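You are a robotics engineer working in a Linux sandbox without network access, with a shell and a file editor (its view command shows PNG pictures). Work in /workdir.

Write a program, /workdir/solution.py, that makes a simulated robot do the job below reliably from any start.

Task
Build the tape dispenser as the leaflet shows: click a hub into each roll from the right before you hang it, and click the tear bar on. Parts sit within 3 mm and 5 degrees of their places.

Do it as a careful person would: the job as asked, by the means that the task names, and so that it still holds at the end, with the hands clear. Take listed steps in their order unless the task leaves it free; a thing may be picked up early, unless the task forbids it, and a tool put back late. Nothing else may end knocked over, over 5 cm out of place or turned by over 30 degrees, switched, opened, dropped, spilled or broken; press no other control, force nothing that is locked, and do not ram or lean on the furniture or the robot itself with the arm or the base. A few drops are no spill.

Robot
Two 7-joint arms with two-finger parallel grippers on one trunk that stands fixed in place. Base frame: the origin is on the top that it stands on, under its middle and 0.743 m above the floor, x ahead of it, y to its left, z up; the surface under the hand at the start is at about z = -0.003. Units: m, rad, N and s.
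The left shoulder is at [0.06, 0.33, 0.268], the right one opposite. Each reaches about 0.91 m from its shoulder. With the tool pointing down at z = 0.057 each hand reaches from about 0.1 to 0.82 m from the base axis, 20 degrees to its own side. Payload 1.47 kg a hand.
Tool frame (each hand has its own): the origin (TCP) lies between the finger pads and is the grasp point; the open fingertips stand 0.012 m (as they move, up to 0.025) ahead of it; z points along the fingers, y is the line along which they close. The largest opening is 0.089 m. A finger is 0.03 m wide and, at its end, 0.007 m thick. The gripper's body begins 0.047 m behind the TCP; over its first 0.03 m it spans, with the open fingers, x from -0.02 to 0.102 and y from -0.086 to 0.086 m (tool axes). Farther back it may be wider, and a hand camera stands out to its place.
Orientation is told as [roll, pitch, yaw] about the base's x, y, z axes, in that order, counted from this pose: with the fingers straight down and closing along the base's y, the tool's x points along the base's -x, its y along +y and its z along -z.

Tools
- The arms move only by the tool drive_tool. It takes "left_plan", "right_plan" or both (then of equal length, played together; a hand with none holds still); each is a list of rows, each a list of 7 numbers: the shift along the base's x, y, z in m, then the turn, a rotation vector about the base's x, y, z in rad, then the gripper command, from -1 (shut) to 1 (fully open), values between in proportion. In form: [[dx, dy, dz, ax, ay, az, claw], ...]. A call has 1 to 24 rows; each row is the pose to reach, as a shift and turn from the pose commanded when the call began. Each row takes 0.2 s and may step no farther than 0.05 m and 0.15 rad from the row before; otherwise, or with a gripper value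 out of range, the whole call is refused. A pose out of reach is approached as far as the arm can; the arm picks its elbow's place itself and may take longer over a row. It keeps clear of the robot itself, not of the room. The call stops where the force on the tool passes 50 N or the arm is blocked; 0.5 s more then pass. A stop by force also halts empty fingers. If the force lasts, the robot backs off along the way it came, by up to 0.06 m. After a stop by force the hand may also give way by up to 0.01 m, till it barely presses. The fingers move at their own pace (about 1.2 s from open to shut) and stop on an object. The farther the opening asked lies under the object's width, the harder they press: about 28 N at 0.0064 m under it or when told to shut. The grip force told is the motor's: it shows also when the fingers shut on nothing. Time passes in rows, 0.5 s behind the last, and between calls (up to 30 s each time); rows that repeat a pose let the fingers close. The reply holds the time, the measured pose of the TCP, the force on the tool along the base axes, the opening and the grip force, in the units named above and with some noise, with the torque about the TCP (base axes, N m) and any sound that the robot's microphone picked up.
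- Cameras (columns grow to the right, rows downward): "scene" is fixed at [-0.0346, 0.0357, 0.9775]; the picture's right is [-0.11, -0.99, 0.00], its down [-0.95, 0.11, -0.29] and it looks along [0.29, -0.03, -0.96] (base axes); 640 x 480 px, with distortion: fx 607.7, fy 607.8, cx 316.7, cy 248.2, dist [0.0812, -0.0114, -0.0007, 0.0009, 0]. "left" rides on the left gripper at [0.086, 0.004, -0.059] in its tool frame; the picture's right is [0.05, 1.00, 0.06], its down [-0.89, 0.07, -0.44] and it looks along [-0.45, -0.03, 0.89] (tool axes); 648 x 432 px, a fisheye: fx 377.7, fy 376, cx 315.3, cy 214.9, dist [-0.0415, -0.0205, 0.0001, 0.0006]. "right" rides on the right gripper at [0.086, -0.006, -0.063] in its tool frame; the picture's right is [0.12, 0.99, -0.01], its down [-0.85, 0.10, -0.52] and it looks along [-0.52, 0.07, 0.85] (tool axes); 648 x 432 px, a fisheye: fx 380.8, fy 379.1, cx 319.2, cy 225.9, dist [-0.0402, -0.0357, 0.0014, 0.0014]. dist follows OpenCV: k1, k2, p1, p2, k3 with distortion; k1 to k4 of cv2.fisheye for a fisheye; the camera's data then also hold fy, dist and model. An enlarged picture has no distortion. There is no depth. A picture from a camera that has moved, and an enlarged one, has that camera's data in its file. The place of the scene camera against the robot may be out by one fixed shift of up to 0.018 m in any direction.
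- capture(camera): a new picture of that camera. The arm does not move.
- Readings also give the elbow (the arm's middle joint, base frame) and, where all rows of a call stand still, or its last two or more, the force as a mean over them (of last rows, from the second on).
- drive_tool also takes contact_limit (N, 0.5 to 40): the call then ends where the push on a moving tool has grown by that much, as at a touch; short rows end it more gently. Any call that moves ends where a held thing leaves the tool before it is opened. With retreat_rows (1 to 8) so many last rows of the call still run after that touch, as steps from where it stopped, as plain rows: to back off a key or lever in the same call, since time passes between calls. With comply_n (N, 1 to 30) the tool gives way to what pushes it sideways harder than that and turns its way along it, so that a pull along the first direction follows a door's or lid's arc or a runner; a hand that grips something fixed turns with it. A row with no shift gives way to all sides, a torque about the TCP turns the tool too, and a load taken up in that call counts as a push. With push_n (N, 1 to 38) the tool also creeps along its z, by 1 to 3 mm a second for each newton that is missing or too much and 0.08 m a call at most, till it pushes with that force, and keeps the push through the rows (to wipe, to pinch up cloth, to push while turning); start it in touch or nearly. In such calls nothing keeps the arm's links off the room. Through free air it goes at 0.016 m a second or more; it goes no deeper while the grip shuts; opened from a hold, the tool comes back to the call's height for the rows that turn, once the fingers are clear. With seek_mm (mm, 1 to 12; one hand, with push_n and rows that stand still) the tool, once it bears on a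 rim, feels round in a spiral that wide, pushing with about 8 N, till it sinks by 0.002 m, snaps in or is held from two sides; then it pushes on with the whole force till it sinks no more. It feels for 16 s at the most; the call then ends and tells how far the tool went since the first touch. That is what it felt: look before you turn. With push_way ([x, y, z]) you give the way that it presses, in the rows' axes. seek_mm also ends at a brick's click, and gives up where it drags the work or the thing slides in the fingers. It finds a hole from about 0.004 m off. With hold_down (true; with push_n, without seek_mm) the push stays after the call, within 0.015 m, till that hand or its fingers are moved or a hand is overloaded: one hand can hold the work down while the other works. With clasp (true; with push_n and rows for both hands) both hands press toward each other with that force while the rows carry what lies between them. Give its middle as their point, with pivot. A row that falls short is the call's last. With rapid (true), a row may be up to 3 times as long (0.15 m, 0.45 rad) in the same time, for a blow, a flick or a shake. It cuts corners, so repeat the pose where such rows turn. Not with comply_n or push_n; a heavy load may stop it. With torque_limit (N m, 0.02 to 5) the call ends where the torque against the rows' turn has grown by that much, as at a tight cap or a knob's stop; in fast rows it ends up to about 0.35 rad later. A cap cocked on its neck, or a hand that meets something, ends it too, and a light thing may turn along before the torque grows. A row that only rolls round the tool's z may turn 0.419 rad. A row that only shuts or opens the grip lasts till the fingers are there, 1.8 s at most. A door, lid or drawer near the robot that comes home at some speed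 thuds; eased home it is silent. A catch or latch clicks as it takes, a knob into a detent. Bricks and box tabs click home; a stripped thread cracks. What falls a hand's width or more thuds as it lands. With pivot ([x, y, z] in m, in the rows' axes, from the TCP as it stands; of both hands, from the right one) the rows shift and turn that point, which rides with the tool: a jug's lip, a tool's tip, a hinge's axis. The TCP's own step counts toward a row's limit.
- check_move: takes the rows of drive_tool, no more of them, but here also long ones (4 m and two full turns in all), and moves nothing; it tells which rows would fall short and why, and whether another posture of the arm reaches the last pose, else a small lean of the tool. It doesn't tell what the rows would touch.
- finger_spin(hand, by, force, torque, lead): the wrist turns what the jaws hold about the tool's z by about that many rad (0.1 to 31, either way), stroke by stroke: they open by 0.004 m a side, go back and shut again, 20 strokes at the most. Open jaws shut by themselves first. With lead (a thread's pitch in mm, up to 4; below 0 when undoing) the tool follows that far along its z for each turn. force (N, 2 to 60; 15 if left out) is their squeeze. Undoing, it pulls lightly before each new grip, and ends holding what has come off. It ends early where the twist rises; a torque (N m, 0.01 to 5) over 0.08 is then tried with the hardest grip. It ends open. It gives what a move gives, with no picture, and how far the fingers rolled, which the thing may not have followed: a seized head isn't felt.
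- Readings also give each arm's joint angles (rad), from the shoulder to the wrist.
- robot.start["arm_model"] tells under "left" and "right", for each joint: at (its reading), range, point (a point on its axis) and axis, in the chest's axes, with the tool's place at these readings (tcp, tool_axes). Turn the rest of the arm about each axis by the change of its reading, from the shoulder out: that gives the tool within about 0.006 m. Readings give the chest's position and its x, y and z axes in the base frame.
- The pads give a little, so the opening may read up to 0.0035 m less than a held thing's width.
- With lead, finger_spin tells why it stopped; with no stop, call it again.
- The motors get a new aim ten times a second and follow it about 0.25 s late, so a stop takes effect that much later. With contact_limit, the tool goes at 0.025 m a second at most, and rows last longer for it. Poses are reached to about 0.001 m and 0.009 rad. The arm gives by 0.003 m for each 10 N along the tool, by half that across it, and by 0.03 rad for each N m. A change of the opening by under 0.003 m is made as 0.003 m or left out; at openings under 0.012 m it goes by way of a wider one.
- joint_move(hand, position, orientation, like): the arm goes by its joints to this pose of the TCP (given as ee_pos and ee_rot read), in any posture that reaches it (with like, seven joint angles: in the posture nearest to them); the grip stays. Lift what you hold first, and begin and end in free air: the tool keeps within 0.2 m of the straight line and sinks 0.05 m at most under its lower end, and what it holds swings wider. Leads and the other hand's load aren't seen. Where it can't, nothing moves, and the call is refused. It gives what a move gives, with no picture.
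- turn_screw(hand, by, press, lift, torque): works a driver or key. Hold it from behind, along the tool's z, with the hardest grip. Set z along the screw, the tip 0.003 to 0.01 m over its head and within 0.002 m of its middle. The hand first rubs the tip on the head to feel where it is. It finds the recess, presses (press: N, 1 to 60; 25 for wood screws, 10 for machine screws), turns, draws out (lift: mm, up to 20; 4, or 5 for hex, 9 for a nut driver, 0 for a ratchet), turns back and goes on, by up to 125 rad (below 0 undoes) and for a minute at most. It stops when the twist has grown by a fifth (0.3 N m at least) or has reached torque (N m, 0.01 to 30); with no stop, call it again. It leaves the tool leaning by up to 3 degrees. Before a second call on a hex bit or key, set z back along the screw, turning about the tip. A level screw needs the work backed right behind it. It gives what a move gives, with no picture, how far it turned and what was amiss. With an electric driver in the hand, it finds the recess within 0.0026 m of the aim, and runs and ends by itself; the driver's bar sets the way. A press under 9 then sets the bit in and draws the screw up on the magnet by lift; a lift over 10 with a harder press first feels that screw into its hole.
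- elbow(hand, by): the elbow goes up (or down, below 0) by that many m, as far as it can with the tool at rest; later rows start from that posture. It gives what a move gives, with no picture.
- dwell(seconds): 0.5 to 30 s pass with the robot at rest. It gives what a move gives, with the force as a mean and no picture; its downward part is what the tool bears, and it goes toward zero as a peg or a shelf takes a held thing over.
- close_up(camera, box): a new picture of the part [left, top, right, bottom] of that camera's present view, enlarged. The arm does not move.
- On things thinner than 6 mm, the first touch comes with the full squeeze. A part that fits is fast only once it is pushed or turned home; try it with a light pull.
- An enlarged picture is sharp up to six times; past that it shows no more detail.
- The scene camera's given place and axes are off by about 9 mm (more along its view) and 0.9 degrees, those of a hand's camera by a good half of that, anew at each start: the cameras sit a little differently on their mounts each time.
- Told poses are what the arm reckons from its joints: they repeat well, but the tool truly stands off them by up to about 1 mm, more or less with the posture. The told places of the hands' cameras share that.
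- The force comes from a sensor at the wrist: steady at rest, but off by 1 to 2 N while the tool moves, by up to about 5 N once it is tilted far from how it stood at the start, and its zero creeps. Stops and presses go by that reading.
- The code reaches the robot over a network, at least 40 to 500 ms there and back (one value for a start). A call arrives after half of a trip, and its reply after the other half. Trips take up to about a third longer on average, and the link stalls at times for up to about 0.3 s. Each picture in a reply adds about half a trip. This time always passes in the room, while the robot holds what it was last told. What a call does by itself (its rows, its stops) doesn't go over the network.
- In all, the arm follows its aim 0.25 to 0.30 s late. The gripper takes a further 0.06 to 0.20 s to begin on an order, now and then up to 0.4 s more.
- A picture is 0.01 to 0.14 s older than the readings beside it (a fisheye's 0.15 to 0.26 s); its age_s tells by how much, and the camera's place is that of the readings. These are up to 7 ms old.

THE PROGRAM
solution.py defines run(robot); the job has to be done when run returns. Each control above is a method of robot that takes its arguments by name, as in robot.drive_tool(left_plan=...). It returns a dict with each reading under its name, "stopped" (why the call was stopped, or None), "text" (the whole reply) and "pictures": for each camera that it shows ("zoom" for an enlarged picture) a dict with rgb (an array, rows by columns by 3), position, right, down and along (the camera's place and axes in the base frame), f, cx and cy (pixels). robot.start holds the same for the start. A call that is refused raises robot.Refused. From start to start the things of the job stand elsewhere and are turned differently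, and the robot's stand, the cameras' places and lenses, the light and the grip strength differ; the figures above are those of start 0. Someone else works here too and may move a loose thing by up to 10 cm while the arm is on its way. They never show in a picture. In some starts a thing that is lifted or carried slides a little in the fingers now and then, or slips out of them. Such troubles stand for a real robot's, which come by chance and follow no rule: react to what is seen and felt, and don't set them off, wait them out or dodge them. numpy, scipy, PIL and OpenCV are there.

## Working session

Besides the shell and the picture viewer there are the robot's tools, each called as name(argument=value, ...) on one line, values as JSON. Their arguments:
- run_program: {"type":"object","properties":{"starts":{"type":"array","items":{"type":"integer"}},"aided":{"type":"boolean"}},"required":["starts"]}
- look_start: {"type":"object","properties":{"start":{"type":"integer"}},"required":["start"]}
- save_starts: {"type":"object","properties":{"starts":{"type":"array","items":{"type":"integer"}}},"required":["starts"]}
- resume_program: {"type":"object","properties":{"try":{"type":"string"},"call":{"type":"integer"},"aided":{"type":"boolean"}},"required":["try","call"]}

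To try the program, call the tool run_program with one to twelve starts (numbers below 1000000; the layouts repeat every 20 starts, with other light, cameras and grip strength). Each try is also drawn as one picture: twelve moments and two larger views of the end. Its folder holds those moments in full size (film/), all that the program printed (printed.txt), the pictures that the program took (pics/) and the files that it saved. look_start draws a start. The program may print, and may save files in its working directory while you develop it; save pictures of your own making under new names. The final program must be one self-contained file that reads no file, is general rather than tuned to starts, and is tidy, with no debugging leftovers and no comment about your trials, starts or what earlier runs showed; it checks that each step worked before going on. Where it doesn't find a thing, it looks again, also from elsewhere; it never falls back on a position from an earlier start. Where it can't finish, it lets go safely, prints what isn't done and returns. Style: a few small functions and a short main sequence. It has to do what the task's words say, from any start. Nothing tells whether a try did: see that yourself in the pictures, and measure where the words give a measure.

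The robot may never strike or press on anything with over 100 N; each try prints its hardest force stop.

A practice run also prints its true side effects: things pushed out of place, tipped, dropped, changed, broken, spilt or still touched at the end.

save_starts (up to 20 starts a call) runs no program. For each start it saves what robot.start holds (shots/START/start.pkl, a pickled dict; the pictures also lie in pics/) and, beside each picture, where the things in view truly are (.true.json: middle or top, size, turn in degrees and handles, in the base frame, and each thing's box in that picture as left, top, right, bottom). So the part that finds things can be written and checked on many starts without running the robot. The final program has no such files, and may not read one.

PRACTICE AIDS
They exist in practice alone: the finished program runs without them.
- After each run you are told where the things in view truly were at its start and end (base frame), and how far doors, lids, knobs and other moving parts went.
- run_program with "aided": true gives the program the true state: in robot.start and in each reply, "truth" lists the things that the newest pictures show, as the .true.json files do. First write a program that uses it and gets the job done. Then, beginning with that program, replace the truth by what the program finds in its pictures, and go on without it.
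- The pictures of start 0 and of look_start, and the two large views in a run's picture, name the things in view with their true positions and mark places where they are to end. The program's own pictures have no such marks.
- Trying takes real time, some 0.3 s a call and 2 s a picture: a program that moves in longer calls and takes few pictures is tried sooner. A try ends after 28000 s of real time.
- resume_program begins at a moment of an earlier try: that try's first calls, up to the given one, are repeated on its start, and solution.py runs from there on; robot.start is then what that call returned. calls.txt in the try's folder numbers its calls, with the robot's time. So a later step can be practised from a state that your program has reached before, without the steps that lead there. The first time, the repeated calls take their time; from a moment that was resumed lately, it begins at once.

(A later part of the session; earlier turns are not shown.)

```bash
cd /workdir; sed -n 342,380p src/1_shapes.py; cat src/3_hand.py src/4_bench.py
```

```text
    def update(self, place):
        """Takes over a refined pose; a round part keeps its turn about its own axis."""
        place, axes = rigid(place), self.pose[:3, :3]
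        if self.kind.round:
            place[:3, :3] = turn(swing(axes[:, 0], place[:3, 0])) @ axes
        self.put(place, self.carrier)

    def lose(self):
        self.last_place = self.pose[:3, 3]
        self.put(None)

    def sized(self, place=None):
        return (self.pose if place is None else place) @ pose(axes=np.eye(3) * self.scale)

    def skin(self):
        return apply(self.sized(), self.kind.shape.triangles)

    def standoff(self, grip, gap):
        """The tool's pose, in the part's frame, with the fingertips this far short of the part."""
        hold = grip.tool(self.scale)
        nearest = apply(self.sized(inv(hold)), self.kind.shape.corners)[:, 2].min()
        return hold @ pose(Z * (nearest - gap - fingertip(grip.opening(self.scale))))

    def turned_round(self):
        """Its pose after half a turn about the upright axis through the middle of its body."""
        middle, up = pose(np.mean(self.kind.shape.boxes[0], 0)), np.eye(3)[abs(self.pose[2, :3]).argmax()]
        return self.pose @ middle @ pose(axes=turn(pi * up)) @ inv(middle)

    def alikes(self, place=None):
        """The poses in which the part looks just the same."""
        place = self.pose if place is None else place
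        level = np.arctan2(-place[2, 1], place[2, 2])
        rolls = level + np.arange(36) * pi / 18 if self.kind.round else [0]
        return [place @ pose(axes=turn(X * roll) @ turn(Z * flip))
                for roll in rolls for flip in (0, pi)[:1 + self.kind.reversible]]


# ---------------------------------------------------------------- moving

class Hand:
    def __init__(self, robot, name):
        self.robot, self.name = robot, name
        self.side = 1 if name == "left" else -1
        self.reply = robot.start
        self.aim, self.claw = self.pose, 1.0   # what it was last told
        self.mate = None                       # the other hand
        self.snapped = False                   # whether a click has been heard
        self.cramped = False                   # whether the arm has come to a joint's stop or to the trunk
        self.bumps = 0
        model = robot.start["arm_model"][name]
        points = np.add([*model["point"], model["tcp"]], robot.start["chest position"])
        self.joints = list(zip(points, np.array(model["axis"]), model["at"]))
        self.first_pose = pose(points[-1], np.transpose(model["tool_axes"]))
        self.shoulder, elbow, wrist = points[[1, 3, 4]]
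        self.bones = norm(elbow - self.shoulder), norm(wrist - elbow)
        self.crank = apply(inv(self.first_pose), wrist)
        self.lens = robot.start["pictures"][name]
        self.told_mount = self.mount = inv(self.pose) @ camera_pose(self.lens)
        self.balance = 1.0

    def read(self, reading):
        return np.array(self.reply[f"{self.name}_{reading}"])

    @property
    def pose(self):
        return pose(self.read("ee_pos"), Rotation.from_euler("xyz", self.read("ee_rot")).as_matrix() @ DOWN)

    @property
    def opening(self):
        return float(self.read("width"))

    def pose_at(self, angles):
        """The tool's pose at these joint angles."""
        motion = pose()
        for (point, axis, first), angle in zip(self.joints, angles):
            motion = motion @ pose(point, turn(axis * (angle - first))) @ pose(-point)
        return motion @ self.first_pose

    def arm(self, tool):
        """Elbow, wrist and the last joint's angle at this pose, with the elbow at its highest."""
        (upper, fore), elbow = self.bones, self.shoulder + 0.3 * Z
        for _ in range(3):
            back = direction((elbow - tool[:3, 3]) @ tool[:3, :2])
            wrist = apply(tool, np.append(back * norm(self.crank[:2]), self.crank[2]))
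            stretch, line = norm(wrist - self.shoulder), direction(wrist - self.shoulder)
            along = np.clip((stretch ** 2 + upper ** 2 - fore ** 2) / (2 * stretch), -upper, upper)
            elbow = self.shoulder + along * line + np.sqrt(upper ** 2 - along ** 2) * direction(Z - line[2] * line)
        return elbow, wrist, self.side * np.arctan2(-back[1], -back[0])

    def spine(self, tool):
        """Points inside the elbow, the forearm and the hand, down to the TCP."""
        elbow, wrist, _ = self.arm(tool)
        hinge = 0.065 * direction((wrist - self.shoulder)[[1, 0, 2]] * (1, -1, 0))
        return np.vstack([elbow + hinge, elbow - hinge, (2 * elbow + wrist) / 3, (elbow + 2 * wrist) / 3, wrist,
                          apply(tool, np.outer((-0.3, -0.2, -0.1, 0), Z))])

    def strain(self, tool, opening=None):
        """A cost for poses that lean far, or come near the joints' stops, the shoulders or the trunk."""
        _, wrist, roll = self.arm(tool)
        points = apply(tool, gripper(round((opening or self.opening) / MM)).points[::5])
        gaps = cdist(points[:, :2], [self.shoulder[:2], self.mate.shoulder[:2], (0.01, 0)])
        wanted = np.where(points[:, 2:] < 0.18, (0.09, 0.09, 0.1), (0.1, 0.14, 0.02))
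        return (1 + tool[2, 2] + overstep(abs(roll), 2.55, 0.2) + overstep((wanted - gaps).max(), 0, 0.01)
                + overstep(abs(norm(wrist - self.shoulder) - 0.385), 0.215, 0.018))

    def route(self, goals, step, angle):
        """Poses along straight legs through the goals, turning the way that the wrist allows."""
        def unwound(tool, about):
            lean, yaw = lean_and_yaw(tool)
            return np.r_[tool[:3, 3], lean, about + wrap(yaw - about)]

        start, poses = unwound(self.aim, self.side * (pi + self.read("joint angles")[6])), []
        for goal in goals:
            leg = unwound(goal, start[6]) - start
            if norm(leg[:2]) > 0.08 or norm(leg[3:]) > 0.3:
                leg = unwound(goal, self.side * (pi + self.arm(goal)[2])) - start
            count = int(max(norm(leg[:3]) / step, (norm(leg[3:6]) + abs(leg[6])) / angle)) + 1
            for now in np.linspace(start, start + leg, count + 1)[1:]:
                poses.append(pose(now[:3], turn(now[3:6]) @ turn(Z * now[6]) @ DOWN))
            start = start + leg
        return poses

    def plan(self, poses):
        return {f"{self.name}_plan": [np.r_[(goal - self.aim)[:3, 3], rotvec(goal[:3, :3] @ self.aim[:3, :3].T),
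                                            self.claw].tolist() for goal in poses]}

    def drive(self, poses, **options):
        """One call; False if it ended early. An arm that meets the room backs off the way it came."""
        self.reply = self.mate.reply = self.robot.drive_tool(**self.plan(poses), **options)
        self.snapped |= any(sound in str(self.reply.get("heard")) for sound in ("snap", "click"))
        self.cramped |= any(reason in self.reply["text"] for reason in ("at its end", "robot's body"))
        arrived = not self.reply["stopped"] and "out of reach" not in self.reply["text"]
        came, self.aim = [self.aim, *poses], poses[-1] if arrived else self.pose
        passed = np.argmin([norm(each - self.pose) for each in came])
        if "outside" in str(self.reply["stopped"]) and passed and self.bumps < TRIES:
            self.bumps += 1
            self.move(*came[passed - 1::-1][:3])
        return arrived

    def move(self, *goals, step=0.04, **options):
        """Drives through the goals; False if something stopped the hand."""
        poses = self.route(goals, step, 0.135) + [goals[-1]]
        return all(self.drive(poses[first:first + 24], **options) for first in range(0, len(poses), 24))

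    def go(self, *goals, **options):
        """A move through free air, which has to arrive."""
        if not self.move(*goals, **options):
            raise Setback(f"the {self.name} hand did not arrive: {self.reply['stopped'] or 'out of reach'}")
        if norm((self.pose - self.aim)[:3, 3]) > 0.003 and norm(self.read("ft_force")) < 4:
            self.aim = self.pose

    def sweep(self, goals):
        """A long move, with halts to lift the elbow, which would otherwise wander out sideways."""
        poses = self.route(goals, 0.04, 0.135) + [goals[-1]]
        for first in range(0, len(poses), 14):
            if not self.drive(poses[first:first + 14]):
                raise Setback(f"the {self.name} hand did not arrive: {self.reply['stopped'] or 'out of reach'}")
            self.lift_elbow()

    def lift_elbow(self):
        for _ in range(3):
            if norm(self.read("elbow") - self.arm(self.pose)[0]) > 0.07:
                self.reply = self.robot.elbow(hand=self.name, by=0.3)

    def unwind(self):
        """Raises a cramped arm over the table's middle, turns its joints back there, and lowers it again."""
        now = np.clip(self.read("joint angles"), -2.95, 2.95)
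        first = max(now[0], -1.9)
        stages = [now, (first, 0, 1 - first, 0.9, *now[4:]), (1, 0, 0, 0.9, 0, 1.4, 0), (0.5, -0.5, 0, 2.2, 0, 1.4, 0)]
        with suppress(self.robot.Refused):
            for angles in np.vstack([np.linspace(*leg, 5)[1:] for leg in zip(stages, stages[1:])]):
                tool = self.pose_at(angles)
                self.reply = self.mate.reply = self.robot.joint_move(
                    hand=self.name, position=tool[:3, 3].tolist(), like=angles.tolist(),
                    orientation=Rotation.from_matrix(tool[:3, :3] @ DOWN).as_euler("xyz").tolist())
                if self.reply["stopped"]:
                    break
        self.aim, self.cramped = self.pose, False

    def settle(self, goal):
        """Comes to the goal exactly. The arm ignores very small moves, so each try takes a run-up."""
        for _ in range(4):
            self.go(goal @ pose(-0.003 * Z, turn(0.03 * Z)), goal)
            self.aim = self.pose
            miss = inv(goal) @ self.pose
            if norm(miss[:3, 3]) < 0.6 * MM and norm(rotvec(miss[:3, :3])) < 0.007:
                break

    def relax(self):
        """Both hands stop pushing, where they are."""
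        self.drive([self.pose] * 3, **self.mate.plan([self.mate.pose] * 3))
        self.mate.aim = self.mate.pose

    def jaws(self, opening):
        self.claw = float(np.clip(2 * opening / WIDE_OPEN - 1, -1, 1))
        self.drive([self.aim] * 3)

    def photo(self, target=None, radius=None):
        """An enlarged picture of all that the camera sees, or of a ball round the target."""
        height, width = self.lens["rgb"].shape[:2]
        middle, half = np.array([width, height]) / 2, 0.41 * width
        if target is not None:
            way = apply(inv(self.pose @ self.mount), target)
            angles = direction(way[:2]) * np.arctan2(norm(way[:2]), way[2])
            middle = np.clip(self.lens["f"] * angles + (self.lens["cx"], self.lens["cy"]), 20, 2 * middle - 20)
            half = min(half, self.lens["f"] * np.arctan(radius / norm(way)))
        box = np.clip(np.r_[middle - half, middle + half], 0, [width, height] * 2).astype(int).tolist()
        return View(self.robot.close_up(camera=self.name, box=box)["pictures"]["zoom"], self)

    def portrait(self, part):
        return self.photo(part.pose[:3, 3], part.kind.shape.radius + 0.02)


# ---------------------------------------------------------------- knowing where things are

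FOUND = 0.58   # share of a part's rim that the pictures must bear out


class Bench:
    """The hands, and where the things on the table were last seen."""

    def __init__(self, robot):
        self.hands = self.left, self.right = Hand(robot, "left"), Hand(robot, "right")
        self.left.mate, self.right.mate = self.right, self.left
        self.base, self.leaflet = Part(BASE), Part(LEAFLET)
        self.parts = [Part(kind) for kind in [PLATE] * len(SLOTS) + [BAR, ROLLER, YELLOW, SILVER, HUB, HUB]]
        self.room = None   # a frame under the leaflet, behind the base: x to the wall, y to the left

    @property
    def unit(self):
        """The length of a nominal millimetre in this kit."""
        return MM * self.base.scale

    @property
    def table(self):
        return self.room[2, 3]

    def known(self, *but):
        return [part for part in [self.base, self.leaflet, *self.parts]
                if part.local is not None and part not in but]

    def carried_by(self, carrier):
        return [part for part in self.parts if part.carrier is carrier]

    def spare(self, kind):
        return [part for part in self.parts if part.kind is kind and part.carrier is not self.base]

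    def nearest(self, part, hands):
        return min(hands, key=lambda hand: norm((hand.pose - part.pose)[:3, 3]))

    def guess(self, part, place=None):
        if part is self.base:
            return Guess(part.sized(place), (0.004, 0.004, 0.0005), (0.001, 0.001, 0.1))
        if part.carrier is not None and part.grip in BY_PIN:   # the fingers hide it
            return Guess(part.sized(), 0, 0)
        return Guess(part.sized(place), 0.004, 0.1)

    def sights(self, view, camera, guesses):
        """The guessed parts, and all that they carry, in one picture."""
        members = {rider: part for part in guesses for rider in self.carried_by(part)}
        members.update({part: part for part in guesses})
        sights = {}
        for member, part in members.items():
            others = [thing.skin() for thing in self.known(member)]
            offset = pose() if member is part else inv(part.sized()) @ member.sized()
            sights[member] = Sight(view, member.kind, camera, guesses[part], offset,
                                   apply(camera.first, np.vstack(view.grippers + others)))
        return sights

    def fit(self, guesses, views, slack=0, reach=4 * MM):
        """Refines guesses for parts; gives the support for each, and for what it carries, in each picture.
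        The last picture's camera keeps its place but for the slack, so the fit holds for that arm."""
        sights = []
        for view in views:
            doubt = slack if view is views[-1] else MM
            members = self.sights(view, Guess(view.from_world, doubt, 2 * doubt), guesses)
            sights += members.values()
        return dict(zip(members, refine(sights, reach).reshape(len(views), -1, 2).transpose(1, 0, 2)))

    def align(self, view):
        """Corrects the pose from which a picture was taken by where it shows the base."""
        def score(camera):
            return agreement(refine([*self.sights(view, camera, {self.base: Guess(self.base.sized(), 0, 0)}).values()]))

        cameras = [Guess(pose(axes=turn(0.006 * way)) @ view.from_world, 0.0003, 0.005) for way in (0 * X, X, Y, -X, -Y)]
        view.tool = inv(view.hand.mount @ max(cameras, key=score).pose())

    def best_fit(self, part, guesses, views, **options):
        """The score and pose of the guess that does best."""
        fits = [(agreement(sum(self.fit({part: guess}, views, **options).values())), guess.pose()) for guess in guesses]
        note("fits", part.name, [fit[0] for fit in fits])
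        return max(fits, key=lambda fit: fit[0], default=(0, None))

    def confirm(self, part, views, rivals=()):
        """Whether the last picture shows the part about where it was, or at a rival pose.
        If so, its pose is brought up to date."""
        best, score, place = 0, 0, None
        for count, trial in enumerate([part.pose, *rivals, *[pose(0.005 * way) @ part.pose for way in (X, Y, -X, -Y)]]):
            if count <= len(rivals) or score < 1.25 * FOUND:
                guess = self.guess(part, trial)
                counts = sum(self.fit({part: guess}, views, reach=5 * MM).values())
                note("confirm", part.name, [agreement(c) for c in counts], counts[:, 1], guess.change * 1000)
                last = agreement(counts[-1] if counts[-1, 1] > 60 else counts)
                if last + agreement(counts) > best + 0.05:
                    best, score, place = last + agreement(counts), last, guess.pose()
        if score > 0.9 * FOUND:
            part.update(place)
        return score > 0.9 * FOUND

    def scrutinise(self, part, views, rivals=()):
        """Confirms a part, and which way round it lies, in wide pictures and an enlarged one."""
        hand = self.nearest(part, [view.hand for view in views])
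        return self.confirm(part, views + [hand.portrait(part)], [*rivals, part.turned_round()])

    def compare(self, parts, views):
        """Fits parts all at once, which tells how they stand to each other though the cameras are off."""
        guesses = {part: self.guess(part) for part in parts}
        counts = self.fit(guesses, views, 0.5 * MM, 3 * MM)
        note("compare", *[[[agreement(c) for c in counts[p]], counts[p][:, 1], (g.change * 1000).round(1)] for p, g in guesses.items()])
        for part, guess in guesses.items():
            part.update(guess.pose())
        return counts

    def spots(self, middle, reach, step, height):
        """Places on the table round a middle, in front of the leaflet."""
        spots = grid(span(reach[0], step) + middle[0], span(reach[1], step) + middle[1], [height])
        local = apply(inv(self.leaflet.pose), spots)
        return spots[(local[:, 2] > 0) | (abs(local[:, 0]) > 0.21)]

    def vacant(self, place, kind, *but):
        """Whether a part can be here: over the table, before the leaflet and apart from the other parts."""
        corners = apply(self.base.sized(place), kind.shape.corners)
        x, _, z = apply(inv(self.leaflet.pose), corners).T
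        return (corners[:, 2].min() > self.table - 0.004 and not any((abs(x) < 0.21) & (z < -0.002))
                and all(norm((place - part.pose)[:3, 3]) > (0.012 if kind is PLATE else 0.025)
                        for part in self.known(self.base, *but)))

    def find(self, kind, views, middle, reach):
        """Searches for the missing parts of a kind: in their cradles, or lying on the table, a tray or the base."""
        missing, found = [part for part in self.spare(kind) if part.pose is None], []
        if not missing:
            return
        spots = self.spots(middle, reach, 0.0035, self.table)
        on_base = abs(apply(inv(self.base.sized()), spots)).max(1, keepdims=True) < 0.09
        known = [part.skin() + 0.002 * way for part in self.known(self.base, self.leaflet) for way in (X, Y, -X, -Y)]
        for up, level in [(up, np.where(on_base, BASE_HEIGHT, 4)) for up in kind.ups] + [(Z, each) for each in kind.cradles]:
            rest = turn(swing(up, Z)) * self.base.scale
            height = level * self.unit - (kind.shape.corners @ rest[2]).min()
            circle = 0.01 if kind.round and up[0] == 1 else pi if kind.reversible and up[2] == 1 else 2 * pi
            turns = [turn(Z * yaw) @ rest for yaw in np.arange(0, circle, 0.0055 / kind.shape.radius)]
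            found += search(views, kind, turns, spots + height * Z, 0.0035, 14, known)
        trials = [rigid(trial) for _, trial in sorted(found, key=lambda item: -item[0])]
        for _ in range(len(missing) + 2):
            part, trials = missing[-1], [trial for trial in trials if self.vacant(trial, kind)]
            score, place = self.best_fit(part, [self.guess(part, trial) for trial in trials[:8]], views)
            if score < 0.65 * FOUND:
                break
            rivals = [trial for trial in trials if norm((trial - place)[:3, 3]) < 0.02]
            trials = [trial for trial in trials if norm((trial - place)[:3, 3]) > 0.01]
            part.put(rigid(place))
            if not (self.scrutinise(part, views, rivals[:4]) and self.vacant(part.pose, kind, part)):
                part.put(None)
                continue
            note("found", part.name, part.pose[:3, 3], part.pose[2, :3])
            missing.pop()
            if not missing:
                break

    def find_large(self, part, views, turns, spots, step, angle, size=()):
        """Searches for the base or the leaflet; gives its pose, which includes its size."""
        trials = [trial for _, trial in search(views, part.kind, turns, spots, step, 6)]
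        trials += [pose(way * step / 2) @ trial for trial in trials[:2] for way in grid(SIDES, SIDES, SIDES)]
        guesses = [Guess(trial, 0.006, angle, size) for trial in trials]
        score, place = self.best_fit(part, guesses, views, reach=1.5 * step)
        if score < FOUND * (1.25 if part is self.leaflet else 0.9):
            raise Setback(f"the {part.name} is not to be seen")
        return place

    def find_leaflet(self, views):
        turns = [turn(Z * (yaw - pi / 2)) @ turn(X * pi / 3) for yaw in span(0.8, 0.04)]
        spots = grid(span(0.17, 0.008) + 0.57, span(0.35, 0.008), [0.127])
        self.leaflet.put(self.find_large(self.leaflet, views, turns, spots, 0.008, (0.005, 0.005, 0.03)))

    def find_base(self, views, yaws, scales, size=()):
        turns = [turn(Z * yaw) * scale for yaw in yaws for scale in scales]
        spots = self.spots((0.3, 0), (0.22, 0.3), 0.006, 0.015)
        return self.find_large(self.base, views, turns, spots, 0.006, (0.001, 0.001, 0.05), size)

    def measure_kit(self, views, first):
        """Takes the kit's size, the table's height and the room's frame from the base."""
        guess = Guess(first, 0.005, (0.001, 0.001, 0.05), 0.02)
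        score, place = self.best_fit(self.base, [guess], views, reach=6 * MM)
        if score < FOUND:
            raise Setback("the base cannot be measured")
        for part in [self.base, *self.parts]:
            part.scale = norm(place[:3, 0])
        self.base.put(rigid(place))
        room = pose(self.leaflet.pose[:3, 3], turn(swing(Y, self.leaflet.pose[:3, 0] * (-1, -1, 0))))
        self.room = room @ pose(apply(inv(room) @ place, -BASE_HEIGHT * MM * Z) * (0, 1, 1))

    def read_leaflet(self, views):
        """The rolls' kinds from left to right, as the leaflet's view from above shows them."""
        patch = grid(span(0.012, 0.002), span(0.016, 0.002) - 0.065, [0])
        left, right = (sum((view.mask("yellow") & ~view.blind())[view.cells(view.pixels(
            apply(view.from_world @ self.leaflet.pose, patch + X * x)))].mean() for view in views)
            for x in (0.128, 0.172))
        note("leaflet", left, right)
        if max(left, right) < 0.4 + 3 * min(left, right):
            raise Setback("the leaflet cannot be read")
        return (YELLOW, SILVER) if left > right else (SILVER, YELLOW)
```

```bash
cd /workdir; cat src/5_planning.py src/6_handling.py
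```

```text
# ---------------------------------------------------------------- planning moves

GAZE = turn(Y * -0.4) @ Z   # in the tool frame: where a camera sees best, past its fingers


def best_of(options):
    """Options are tuples that begin with their cost."""
    return min(options, key=lambda option: option[0], default=(np.inf,))


def cheapest(options):
    return best_of(options)[0]


class Planner(Bench):
    """Chooses poses that suit the arms, and ways to them that keep clear of everything."""

    def __init__(self, robot):
        super().__init__(robot)
        self.tried = []   # poses chosen in the present step
        self.vacated = []  # places that parts were taken from
        self.parks = {}

    def unease(self, hand, tool, opening=None):
        """The arm's strain, and a cost for nearing the leaflet, the wall or cupboards on it at either side."""
        x, y, z = apply(inv(self.room), np.vstack([hand.shoulder, hand.spine(tool)])).T
        before = excess(-0.23, np.maximum(x, x[0]))   # an arm that stands beside one cannot reach round it
        cupboards = norm([before, excess(0.59, abs(y)), excess(0.35, z)], axis=0)[1:].min()
        leaflet = LEAFLET.shape.distance(apply(inv(self.leaflet.pose) @ tool, gripper(89).points[::5]))
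        return (hand.strain(tool, opening) + overstep(0.09 + 0.02 * hand.bumps, cupboards, 0.012)
                + overstep(abs(y).max(), 0.55, 0.1) + overstep(x.max(), 0.02, 0.02)
                + overstep(x[-1], excess(z[-1], 0.32) - 0.12, 0.04) + overstep(0.02, leaflet, 0.005))

    def clearance(self, tool, opening, *but):
        """How near a gripper, sliding forward to this pose, comes to the table, the trays' rims and the things."""
        body = gripper(round(opening / MM)).points
        if tool[2, 2] > -0.95:
            body = np.vstack([body, body[::2] - 0.025 * Z, body[::2] - 0.05 * Z])
        points = apply(tool, body)
        floor = self.table + np.where(body[:, 2] > -0.03, 0, 0.037)
        return min((points[:, 2] - floor).min(),
                   *(thing.kind.shape.distance(apply(inv(thing.sized()), points)) - 0.012 * (thing is self.leaflet)
                     for thing in self.known(*but)))

    def cost(self, hand, tool, opening, *but):
        """How awkward it is to work at this pose, and to come down to it."""
        if tool[2, 2] > -0.6 or abs(hand.arm(tool)[2]) > 2.95:
            return np.inf
        clearance = self.clearance(tool, opening, *but) / MM
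        return (max(self.unease(hand, each, opening) for each in (tool, raised(tool, 0.12)))
                + 0.5 * abs(tool[2, 1]) + 0.1 * excess(4, clearance) + 2 * excess(0.5, clearance))

    def aloft(self, hand, tool):
        """The pose over this one at which the hand and its load clear all that is on the table."""
        load = [apply(part.sized(part.local), part.kind.shape.corners) for part in self.carried_by(hand)]
        corners = np.vstack([gripper(round(hand.opening / MM)).corners, *load])
        return raised(tool, excess(self.table + 0.135, apply(tool, corners)[:, 2].min()))

    def way(self, hand, goal):
        """Up, across and down to the goal. The way across bends where a straight one would be awkward."""
        up = self.aloft(hand, hand.aim)
        straight = hand.route([up, self.aloft(hand, goal)], 0.035, 0.12)[len(hand.route([up], 0.035, 0.12)) - 1:]
        shares = np.sin(np.linspace(0, pi, len(straight)))

        def bent(bend):
            return [pose(bend * share) @ tool for share, tool in zip(shares, straight)]

        def cost(bend):
            return 8 * norm(bend) + np.mean([self.unease(hand, tool) for tool in bent(bend)[::2]])

        bends = span(min(0.12, 0.012 * len(straight), cost(0 * X) / 8), 0.04)
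        return [self.aloft(hand, tool) for tool in bent(min(grid(bends, bends, [0]), key=cost))] + [goal]

    def choose(self, options):
        """The best of the options (cost, hand, pose, ...), counting the way there and earlier tries."""
        least, best = 25, None
        for cost, hand, tool, *rest in sorted(options, key=lambda option: option[0])[:60]:
            cost += 0.25 * sum(norm(tool - earlier) < 0.04 for earlier in self.tried) ** 2
            if cost < least - 0.1:
                first, *later = (self.unease(hand, each) for each in self.way(hand, tool))
                cost += excess(max(later), max(first, later[-1], 1))
                if cost < least:
                    least, best = cost, (hand, tool, *rest)
        if best is None:
            raise Setback("no hand gets there")
        note("chose", least, best[0].name, best[1][:3, 3], *lean_and_yaw(best[1]))
        self.tried.append(best[1])
        return best

    def vantage(self, hand, target, penalty=lambda tool: 0, heights=(0.3,)):
        """An easy pose, at one of these heights over the table, from which the hand sees the target."""
        def facing(x, y, height, yaw):
            upright = pose((x, hand.side * y, self.table + height), turn(Z * yaw) @ DOWN)
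            lean = swing(upright[:3, :3] @ GAZE, target - (upright @ hand.mount)[:3, 3])
            return pose(upright[:3, 3], turn(0.8 * lean) @ upright[:3, :3])

        def cost(tool):
            seen = apply(inv(tool), target) - hand.mount[:3, 3]
            return (self.unease(hand, tool) + 2 * norm(seen) + 4 * tool[2, 3] + 0.1 * norm(tool - hand.aim)
                    + 3 * excess(norm(swing(seen, GAZE)), 0.2) + penalty(tool))

        places = grid(span(0.16, 0.05) + 0.34, span(0.36, 0.07) + 0.22, heights, np.arange(8) * pi / 4)
        return self.choose([(cost(tool), hand, tool) for tool in (facing(*place) for place in places)])[1]

    def park(self, hand, work, always=False):
        """Takes a hand to its own side, looking at the base, if it is in the way of the other's work."""
        swept = np.vstack([hand.mate.spine(tool) for tool in hand.mate.route(work, 0.1, 0.6)])

        def intrusion(tool, margin=0.25):
            aside = hand.side * (inv(self.room) @ tool)[1, 3]
            gaps = cdist(hand.spine(tool), swept).min(1)
            return 15 * excess(margin, gaps).sum() + overstep(0.2, gaps.min(), 0.02) + 10 * excess(margin - 0.07, aside)

        if intrusion(hand.aim, 0.22) or always and norm(hand.aim - self.parks.get(hand, 0)) > 0.05:
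            self.parks[hand] = self.vantage(hand, self.base.pose[:3, 3] + 0.04 * Z, intrusion, (0.22, 0.38))
            hand.sweep(self.way(hand, self.parks[hand]))

    def travel(self, hand, goal, then=(), watched=False):
        way = self.way(hand, goal)
        self.park(hand.mate, [*way, *then], watched)
        hand.sweep(way)

    def seatings(self, hand, part, hold, opening, seat):
        """Options for setting a part into a seat, with the tool at the pose hold in the part's frame."""
        if seat is None:
            return [(0,)]
        return [(self.cost(hand, alike @ hold, opening, part), hand, alike @ hold, alike) for alike in part.alikes(seat)]

    def prospect(self, hand, part, grip, seat):
        """The cost of all that follows once this hand has the part in this grip."""
        hold = grip.tool(part.scale)
        if grip.then:
            return grip.cost + 2 + cheapest(self.passings(hand.mate, part, grip, hold, seat))
        return grip.cost + cheapest(self.seatings(hand, part, hold, grip.opening(part.scale), seat))

    def takings(self, hand, part, seat=None):
        """Options for getting a part into this hand, each with the cost of setting it in afterwards."""
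        if part.carrier is not None:
            return [(0, part.grip)] * ((part.carrier is hand) != part.grip.passes % 2)
        options, alikes = [], part.alikes()
        for grip in part.kind.grips:
            picker, hold, opening = (hand, hand.mate)[grip.passes % 2], grip.tool(part.scale), grip.opening(part.scale)
            tools = [alike @ hold for alike in alikes if (alike @ hold)[2, 2] < -0.6]
            if tools:
                cost = (self.prospect(picker, part, grip, seat)
                        + 6 * any(self.carried_by(each) for each in (self.hands if grip.then else [picker]))
                        + 4 * excess(-picker.side * (inv(self.room) @ part.pose)[1, 3], 0.05))
                options += [(cost + self.cost(picker, tool, opening, part) + 2.5 * abs(tool[2, 1]), picker, tool, part, grip)
                            for tool in tools]
        return options

    def passings(self, hand, part, grip, hold, seat):
        """Options (cost, grip) for this hand to take over a part from the other's grip, at the pose hold."""
        options, other = [], gripper(round(grip.width * part.scale) + 4)
        for own in grip.then:
            points = apply(inv(hold) @ own.tool(part.scale), gripper(round(own.opening(part.scale) / MM)).points)
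            options.append((0.5 * excess(8, other.distance(points) / MM) + self.prospect(hand, part, own, seat), own))
        return options

    def free_spot(self, part):
        """The tool's pose for setting a held part down clear of all things and of their holders."""
        hand, things = part.carrier, self.known(part, self.leaflet)
        taken = np.array([thing.pose[:2, 3] for thing in things] + self.vacated)
        radii = np.array([thing.kind.shape.radius for thing in things] + [0.04] * len(self.vacated))
        tools = [pose((x, hand.side * y, self.table + 0.03), turn(Z * yaw) @ DOWN)
                 for x, y, yaw in grid(span(0.18, 0.03) + 0.33, span(0.3, 0.03) + 0.15, (1.2, 2.8, 4.4))]
        return min(tools, key=lambda tool: self.cost(hand, tool, WIDE_OPEN, part)
                   + overstep(radii + part.kind.shape.radius, norm(taken - tool[:2, 3], axis=1), 0.02))

    def meet(self, part, other, penalty=lambda place: 0):
        """Holds a part out over the table's middle, with the other tool at this pose in its frame."""
        hand, own = part.carrier, inv(part.local)
        down, leftward = direction(own[:3, 2] + other[:3, 2]), direction(other[:3, 2] - own[:3, 2]) * hand.side
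        level = np.array([np.cross(down, leftward), leftward, -down])

        def cost(place):
            held = self.carried_by(hand) + self.carried_by(hand.mate)
            return penalty(place) + sum(
                max(self.unease(each, tool), self.unease(each, tool @ BACK))
                + 100 * excess(0.008, self.clearance(tool, WIDE_OPEN, *held))
                for each, tool in ((hand, place @ own), (hand.mate, place @ other)))

        places = [pose((x, self.base.pose[1, 3] + y, self.table + 0.21), turn(Z * yaw) @ turn(Y * pitch) @ level)
                  for x, y, pitch, yaw in grid((0.36, 0.3, 0.42), (0, -0.06, 0.06), span(0.85, 0.4), (0, 0.3, -0.3))]
        *_, place = self.choose([(cost(place), hand, place @ own @ BACK, place) for place in places])
        self.travel(hand, place @ own @ BACK)
        hand.mate.sweep(self.way(hand.mate, place @ other @ BACK))
        hand.go(place @ own)
        hand.mate.go(place @ other, step=0.02)

    def withdraw(self):
        """Takes the hands away from each other and up from the table."""
        close = norm((self.left.aim - self.right.aim)[:3, 3]) < 0.16
        for hand in sorted(self.hands, key=lambda hand: len(self.carried_by(hand))):
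            if close or hand.aim[2, 3] < 0.12 and not self.carried_by(hand):
                hand.move(hand.aim @ BACK, step=0.02)
        for hand in self.hands:
            if norm(self.aloft(hand, hand.aim) - hand.aim) > 0.005:
                hand.move(self.aloft(hand, hand.aim))


# ---------------------------------------------------------------- handling

class Worker(Planner):
    """Keeps track of the parts, takes them up and sets them down."""

    def survey(self):
        """Calibrates the cameras, finds the things on the table and reads the leaflet."""
        views, shift = [], -0.015 * (len(self.tried) % 4) * X
        self.tried.append(pose(shift))
        for hand in sorted(self.hands, key=lambda hand: hand.side * hand.pose[1, 3]):
            hand.sweep([raised(hand.aim, excess(0.3, hand.aim[2, 3]))])
            for x, y, pitch in ((0.36, 0.04, 0.05), (0.31, 0.12, 0.4), (0.36, 0.26, 0.4)):
                hand.sweep([pose(shift + (x, hand.side * y, 0.3), turn(Y * pitch) @ turn(Z * hand.side * y) @ DOWN)])
                views.append(hand.photo())
            calibrate(hand, views[-3:])
        self.find_leaflet(views)
        self.measure_kit(views, self.find_base(views, np.arange(0, 2 * pi, 0.07), (0.96, 1.04), 0.03))
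        for hand in self.hands:
            self.travel(hand, self.vantage(hand, apply(self.room, np.array([-0.26, 0.27 * hand.side, 0]))))
            views.append(hand.photo())
        for kind in dict.fromkeys(part.kind for part in self.parts):
            self.find(kind, views, (0.31, 0), (0.29, 0.56))
        return self.read_leaflet(views)

    def look_round(self, place):
        """Pictures of a place on the table from two sides."""
        hand, views = self.left if (inv(self.room) @ pose(place))[1, 3] > 0 else self.right, []
        if self.carried_by(hand):
            hand = hand.mate
        for _ in range(2):
            before = (hand.aim @ hand.mount)[:3, 3]
            self.travel(hand, self.vantage(hand, place, lambda tool: 20 * excess(0.12, norm((tool @ hand.mount)[:3, 3] - before))))
            views.append(hand.photo())
        return views

    def seek(self, kind):
        """The parts of a kind that are not built in. Looks for missing ones, ever farther afield."""
        places = [part.last_place * (1, 1, 0) for part in self.spare(kind) if part.pose is None and part.last_place is not None]
        places += list(apply(self.room, grid((-0.26, -0.42, -0.12), (0.27, -0.27, 0), [0])))
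        for place in places:
            if all(part.pose is not None for part in self.spare(kind)):
                break
            views = self.look_round(place)
            for part in self.known(self.base, self.leaflet):
                if part.carrier is None and norm(part.pose[:2, 3] - place[:2]) < 0.15 and not self.scrutinise(part, views):
                    part.lose()
            for each in dict.fromkeys([kind] + [part.kind for part in self.parts]):
                self.find(each, views, place, (0.22, 0.22))
        parts = [part for part in self.spare(kind) if part.pose is not None]
        if not parts:
            raise Setback(f"no {kind.name} is to be found")
        return ([part for part in parts if part.carrier is not None]
                or [part for part in parts if norm((part.pose - self.base.pose)[:2, 3]) < 0.1] or parts)

    def seek_base(self):
        """Finds the base after it has been moved; gives the pictures taken of it."""
        self.withdraw()
        views, was = self.look_round(self.base.pose[:3, 3]), self.base.pose
        self.base.update(self.find_base(views, np.arctan2(was[1, 0], was[0, 0]) + span(0.8, 0.07), [self.base.scale]))
        return views + [views[-1].hand.portrait(self.base)]

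    def check_hold(self, part, views):
        """Sees how a part sits in the fingers now, for it may have slid or dropped out."""
        tool, views = part.carrier.pose, sorted(views, key=lambda view: view.hand is part.carrier)
        turns = [(tool @ pose(axes=turn(Y * angle)) @ part.sized(part.local))[:3, :3] for angle in span(0.8, 0.04)]
        spots = apply(tool, part.local[:3, 3] + grid(span(0.022, 0.002), [0], span(0.022, 0.002)))
        slid = [rigid(trial) for _, trial in search(views, part.kind, turns, spots, 0.002, 3)]
        same, other = (self.best_fit(part, [self.guess(part, trial) for trial in trials], views)
                       for trials in ([part.pose], slid + [raised(part.pose, -0.006)]))
        score, place = other if other[0] > same[0] + 0.1 else same
        note("hold", part.name, same[0], other[0], (inv(tool) @ place - part.local)[:3, 3] * 1000, rotvec(rigid(inv(tool) @ place)[:3, :3] @ part.local[:3, :3].T), (inv(tool) @ place)[:3, 3] * 1000)
        if part.carrier.opening < 0.003 or score < FOUND * (0.35 if part.kind is HUB else 0.7):
            part.grip = None
            raise Setback(f"the {part.name} is not in the hand as it should be")
        part.update(place)

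    def sight(self, part, views):
        """Brings the pose of a part up to date, or finds that it has been moved."""
        if part.carrier in self.hands:
            self.check_hold(part, views)
        elif not self.confirm(part, views):
            if part is self.base:
                self.seek_base()
            else:
                part.lose()
            raise Setback(f"the {part.name} is not where it was")

    def grasp(self, hand, part, grip):
        """Brings the open fingers down round a part, from just clear of it, and closes them."""
        hold = grip.tool(part.scale)
        hand.settle(part.pose @ part.standoff(grip, 0.004))
        hand.move(part.pose @ hold, step=0.004, contact_limit=6)
        if norm((hand.pose - part.pose @ hold)[:3, 3]) > 0.004:
            hand.move(part.pose @ part.standoff(grip, 0.012), step=0.01)
            raise Setback(f"something is in the way of the {part.name}")
        hand.jaws(0)
        if abs(hand.opening + MM - grip.width * self.unit) > 0.004:
            hand.jaws(max(grip.opening(part.scale), hand.opening + 0.006))
            raise Setback(f"the {part.name} is not between the fingers")
        local = inv(hand.pose) @ part.pose
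        squared = turn(swing(local[:3, :3] @ grip.closing, Y)) @ local[:3, :3]
        part.put(hand.pose @ pose(local[:3, 3] * (1, 0, 1), squared), hand)
        part.grip = grip

    def pick(self, options):
        """Takes up a part in the best of these ways, looking at it twice on the way down."""
        hand, tool, part, grip = self.choose(options)
        part.put(tool @ inv(grip.tool(part.scale)))
        for other in self.carried_by(hand):
            self.put_back(other)
        hand.jaws(grip.opening(part.scale))
        above = self.aloft(hand, part.pose @ part.standoff(grip, 0.012))
        _, aside = best_of((self.unease(hand, above @ pose(0.06 * way)) + cost, pose(0.06 * way))
                           for cost, way in ((0, Y), (0, -Y), (0.3, X), (0.6, 0 * X)))
        self.travel(hand, above @ aside, then=[tool])
        views = [hand.portrait(part)]
        self.sight(part, views)
        hand.go(above)
        hand.go(part.pose @ part.standoff(grip, 0.012), contact_limit=12)
        self.sight(part, views + [hand.portrait(part)])
        self.grasp(hand, part, grip)
        part.source = hand.pose
        self.vacated.append(part.pose[:2, 3])
        hand.go(raised(hand.aim, 0.025), step=0.01)
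        return part

    def hand_over(self, part, seat):
        giver, taker = part.carrier, part.carrier.mate
        for other in self.carried_by(taker):
            self.put_back(other)
        _, grip = best_of(self.passings(taker, part, part.grip, inv(part.local), seat))
        taker.jaws(grip.opening(part.scale))
        self.meet(part, part.standoff(grip, 0.025))
        views = [giver.portrait(part), taker.portrait(part)]
        self.sight(part, views)
        self.compare([part], views)
        self.grasp(taker, part, grip)
        part.source = None
        giver.jaws(giver.opening + 0.008)
        self.withdraw()

    def take(self, kind, hands, seat=None):
        """Gets a part of this kind into one of these hands, in a grip that is fit for setting it in."""
        parts = self.seek(kind)
        part = parts[0]
        if part.carrier is None:
            part = self.pick([option for each in product(hands, parts) for option in self.takings(*each, seat)])
        while part.grip.then:
            self.hand_over(part, seat)
        return part

    def put_back(self, part):
        """Sets a part down gently, if possible where it was taken from."""
        hand, low = part.carrier, self.free_spot(part) if part.source is None else part.source
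        self.travel(hand, raised(low, 0.05))
        hand.move(raised(low, -0.02), step=0.003, contact_limit=5)
        hand.jaws(hand.opening + 0.01)
        part.lose()
        self.withdraw()

    def recover(self, afresh=False):
        """Notes what has been dropped, and sets down what is held amiss. Afresh, forgets where the loose parts lie."""
        for hand in self.hands:
            for part in self.carried_by(hand):
                hand.jaws(0)
                if hand.opening < 0.003:
                    part.lose()
                    hand.jaws(WIDE_OPEN)
        self.withdraw()
        for hand in self.hands:
            if hand.cramped:
                hand.unwind()
        for part in self.parts:
            if part.carrier in self.hands and part.grip is None:
                self.put_back(part)
            elif afresh and part.carrier is None and part.pose is not None:
                part.lose()
```

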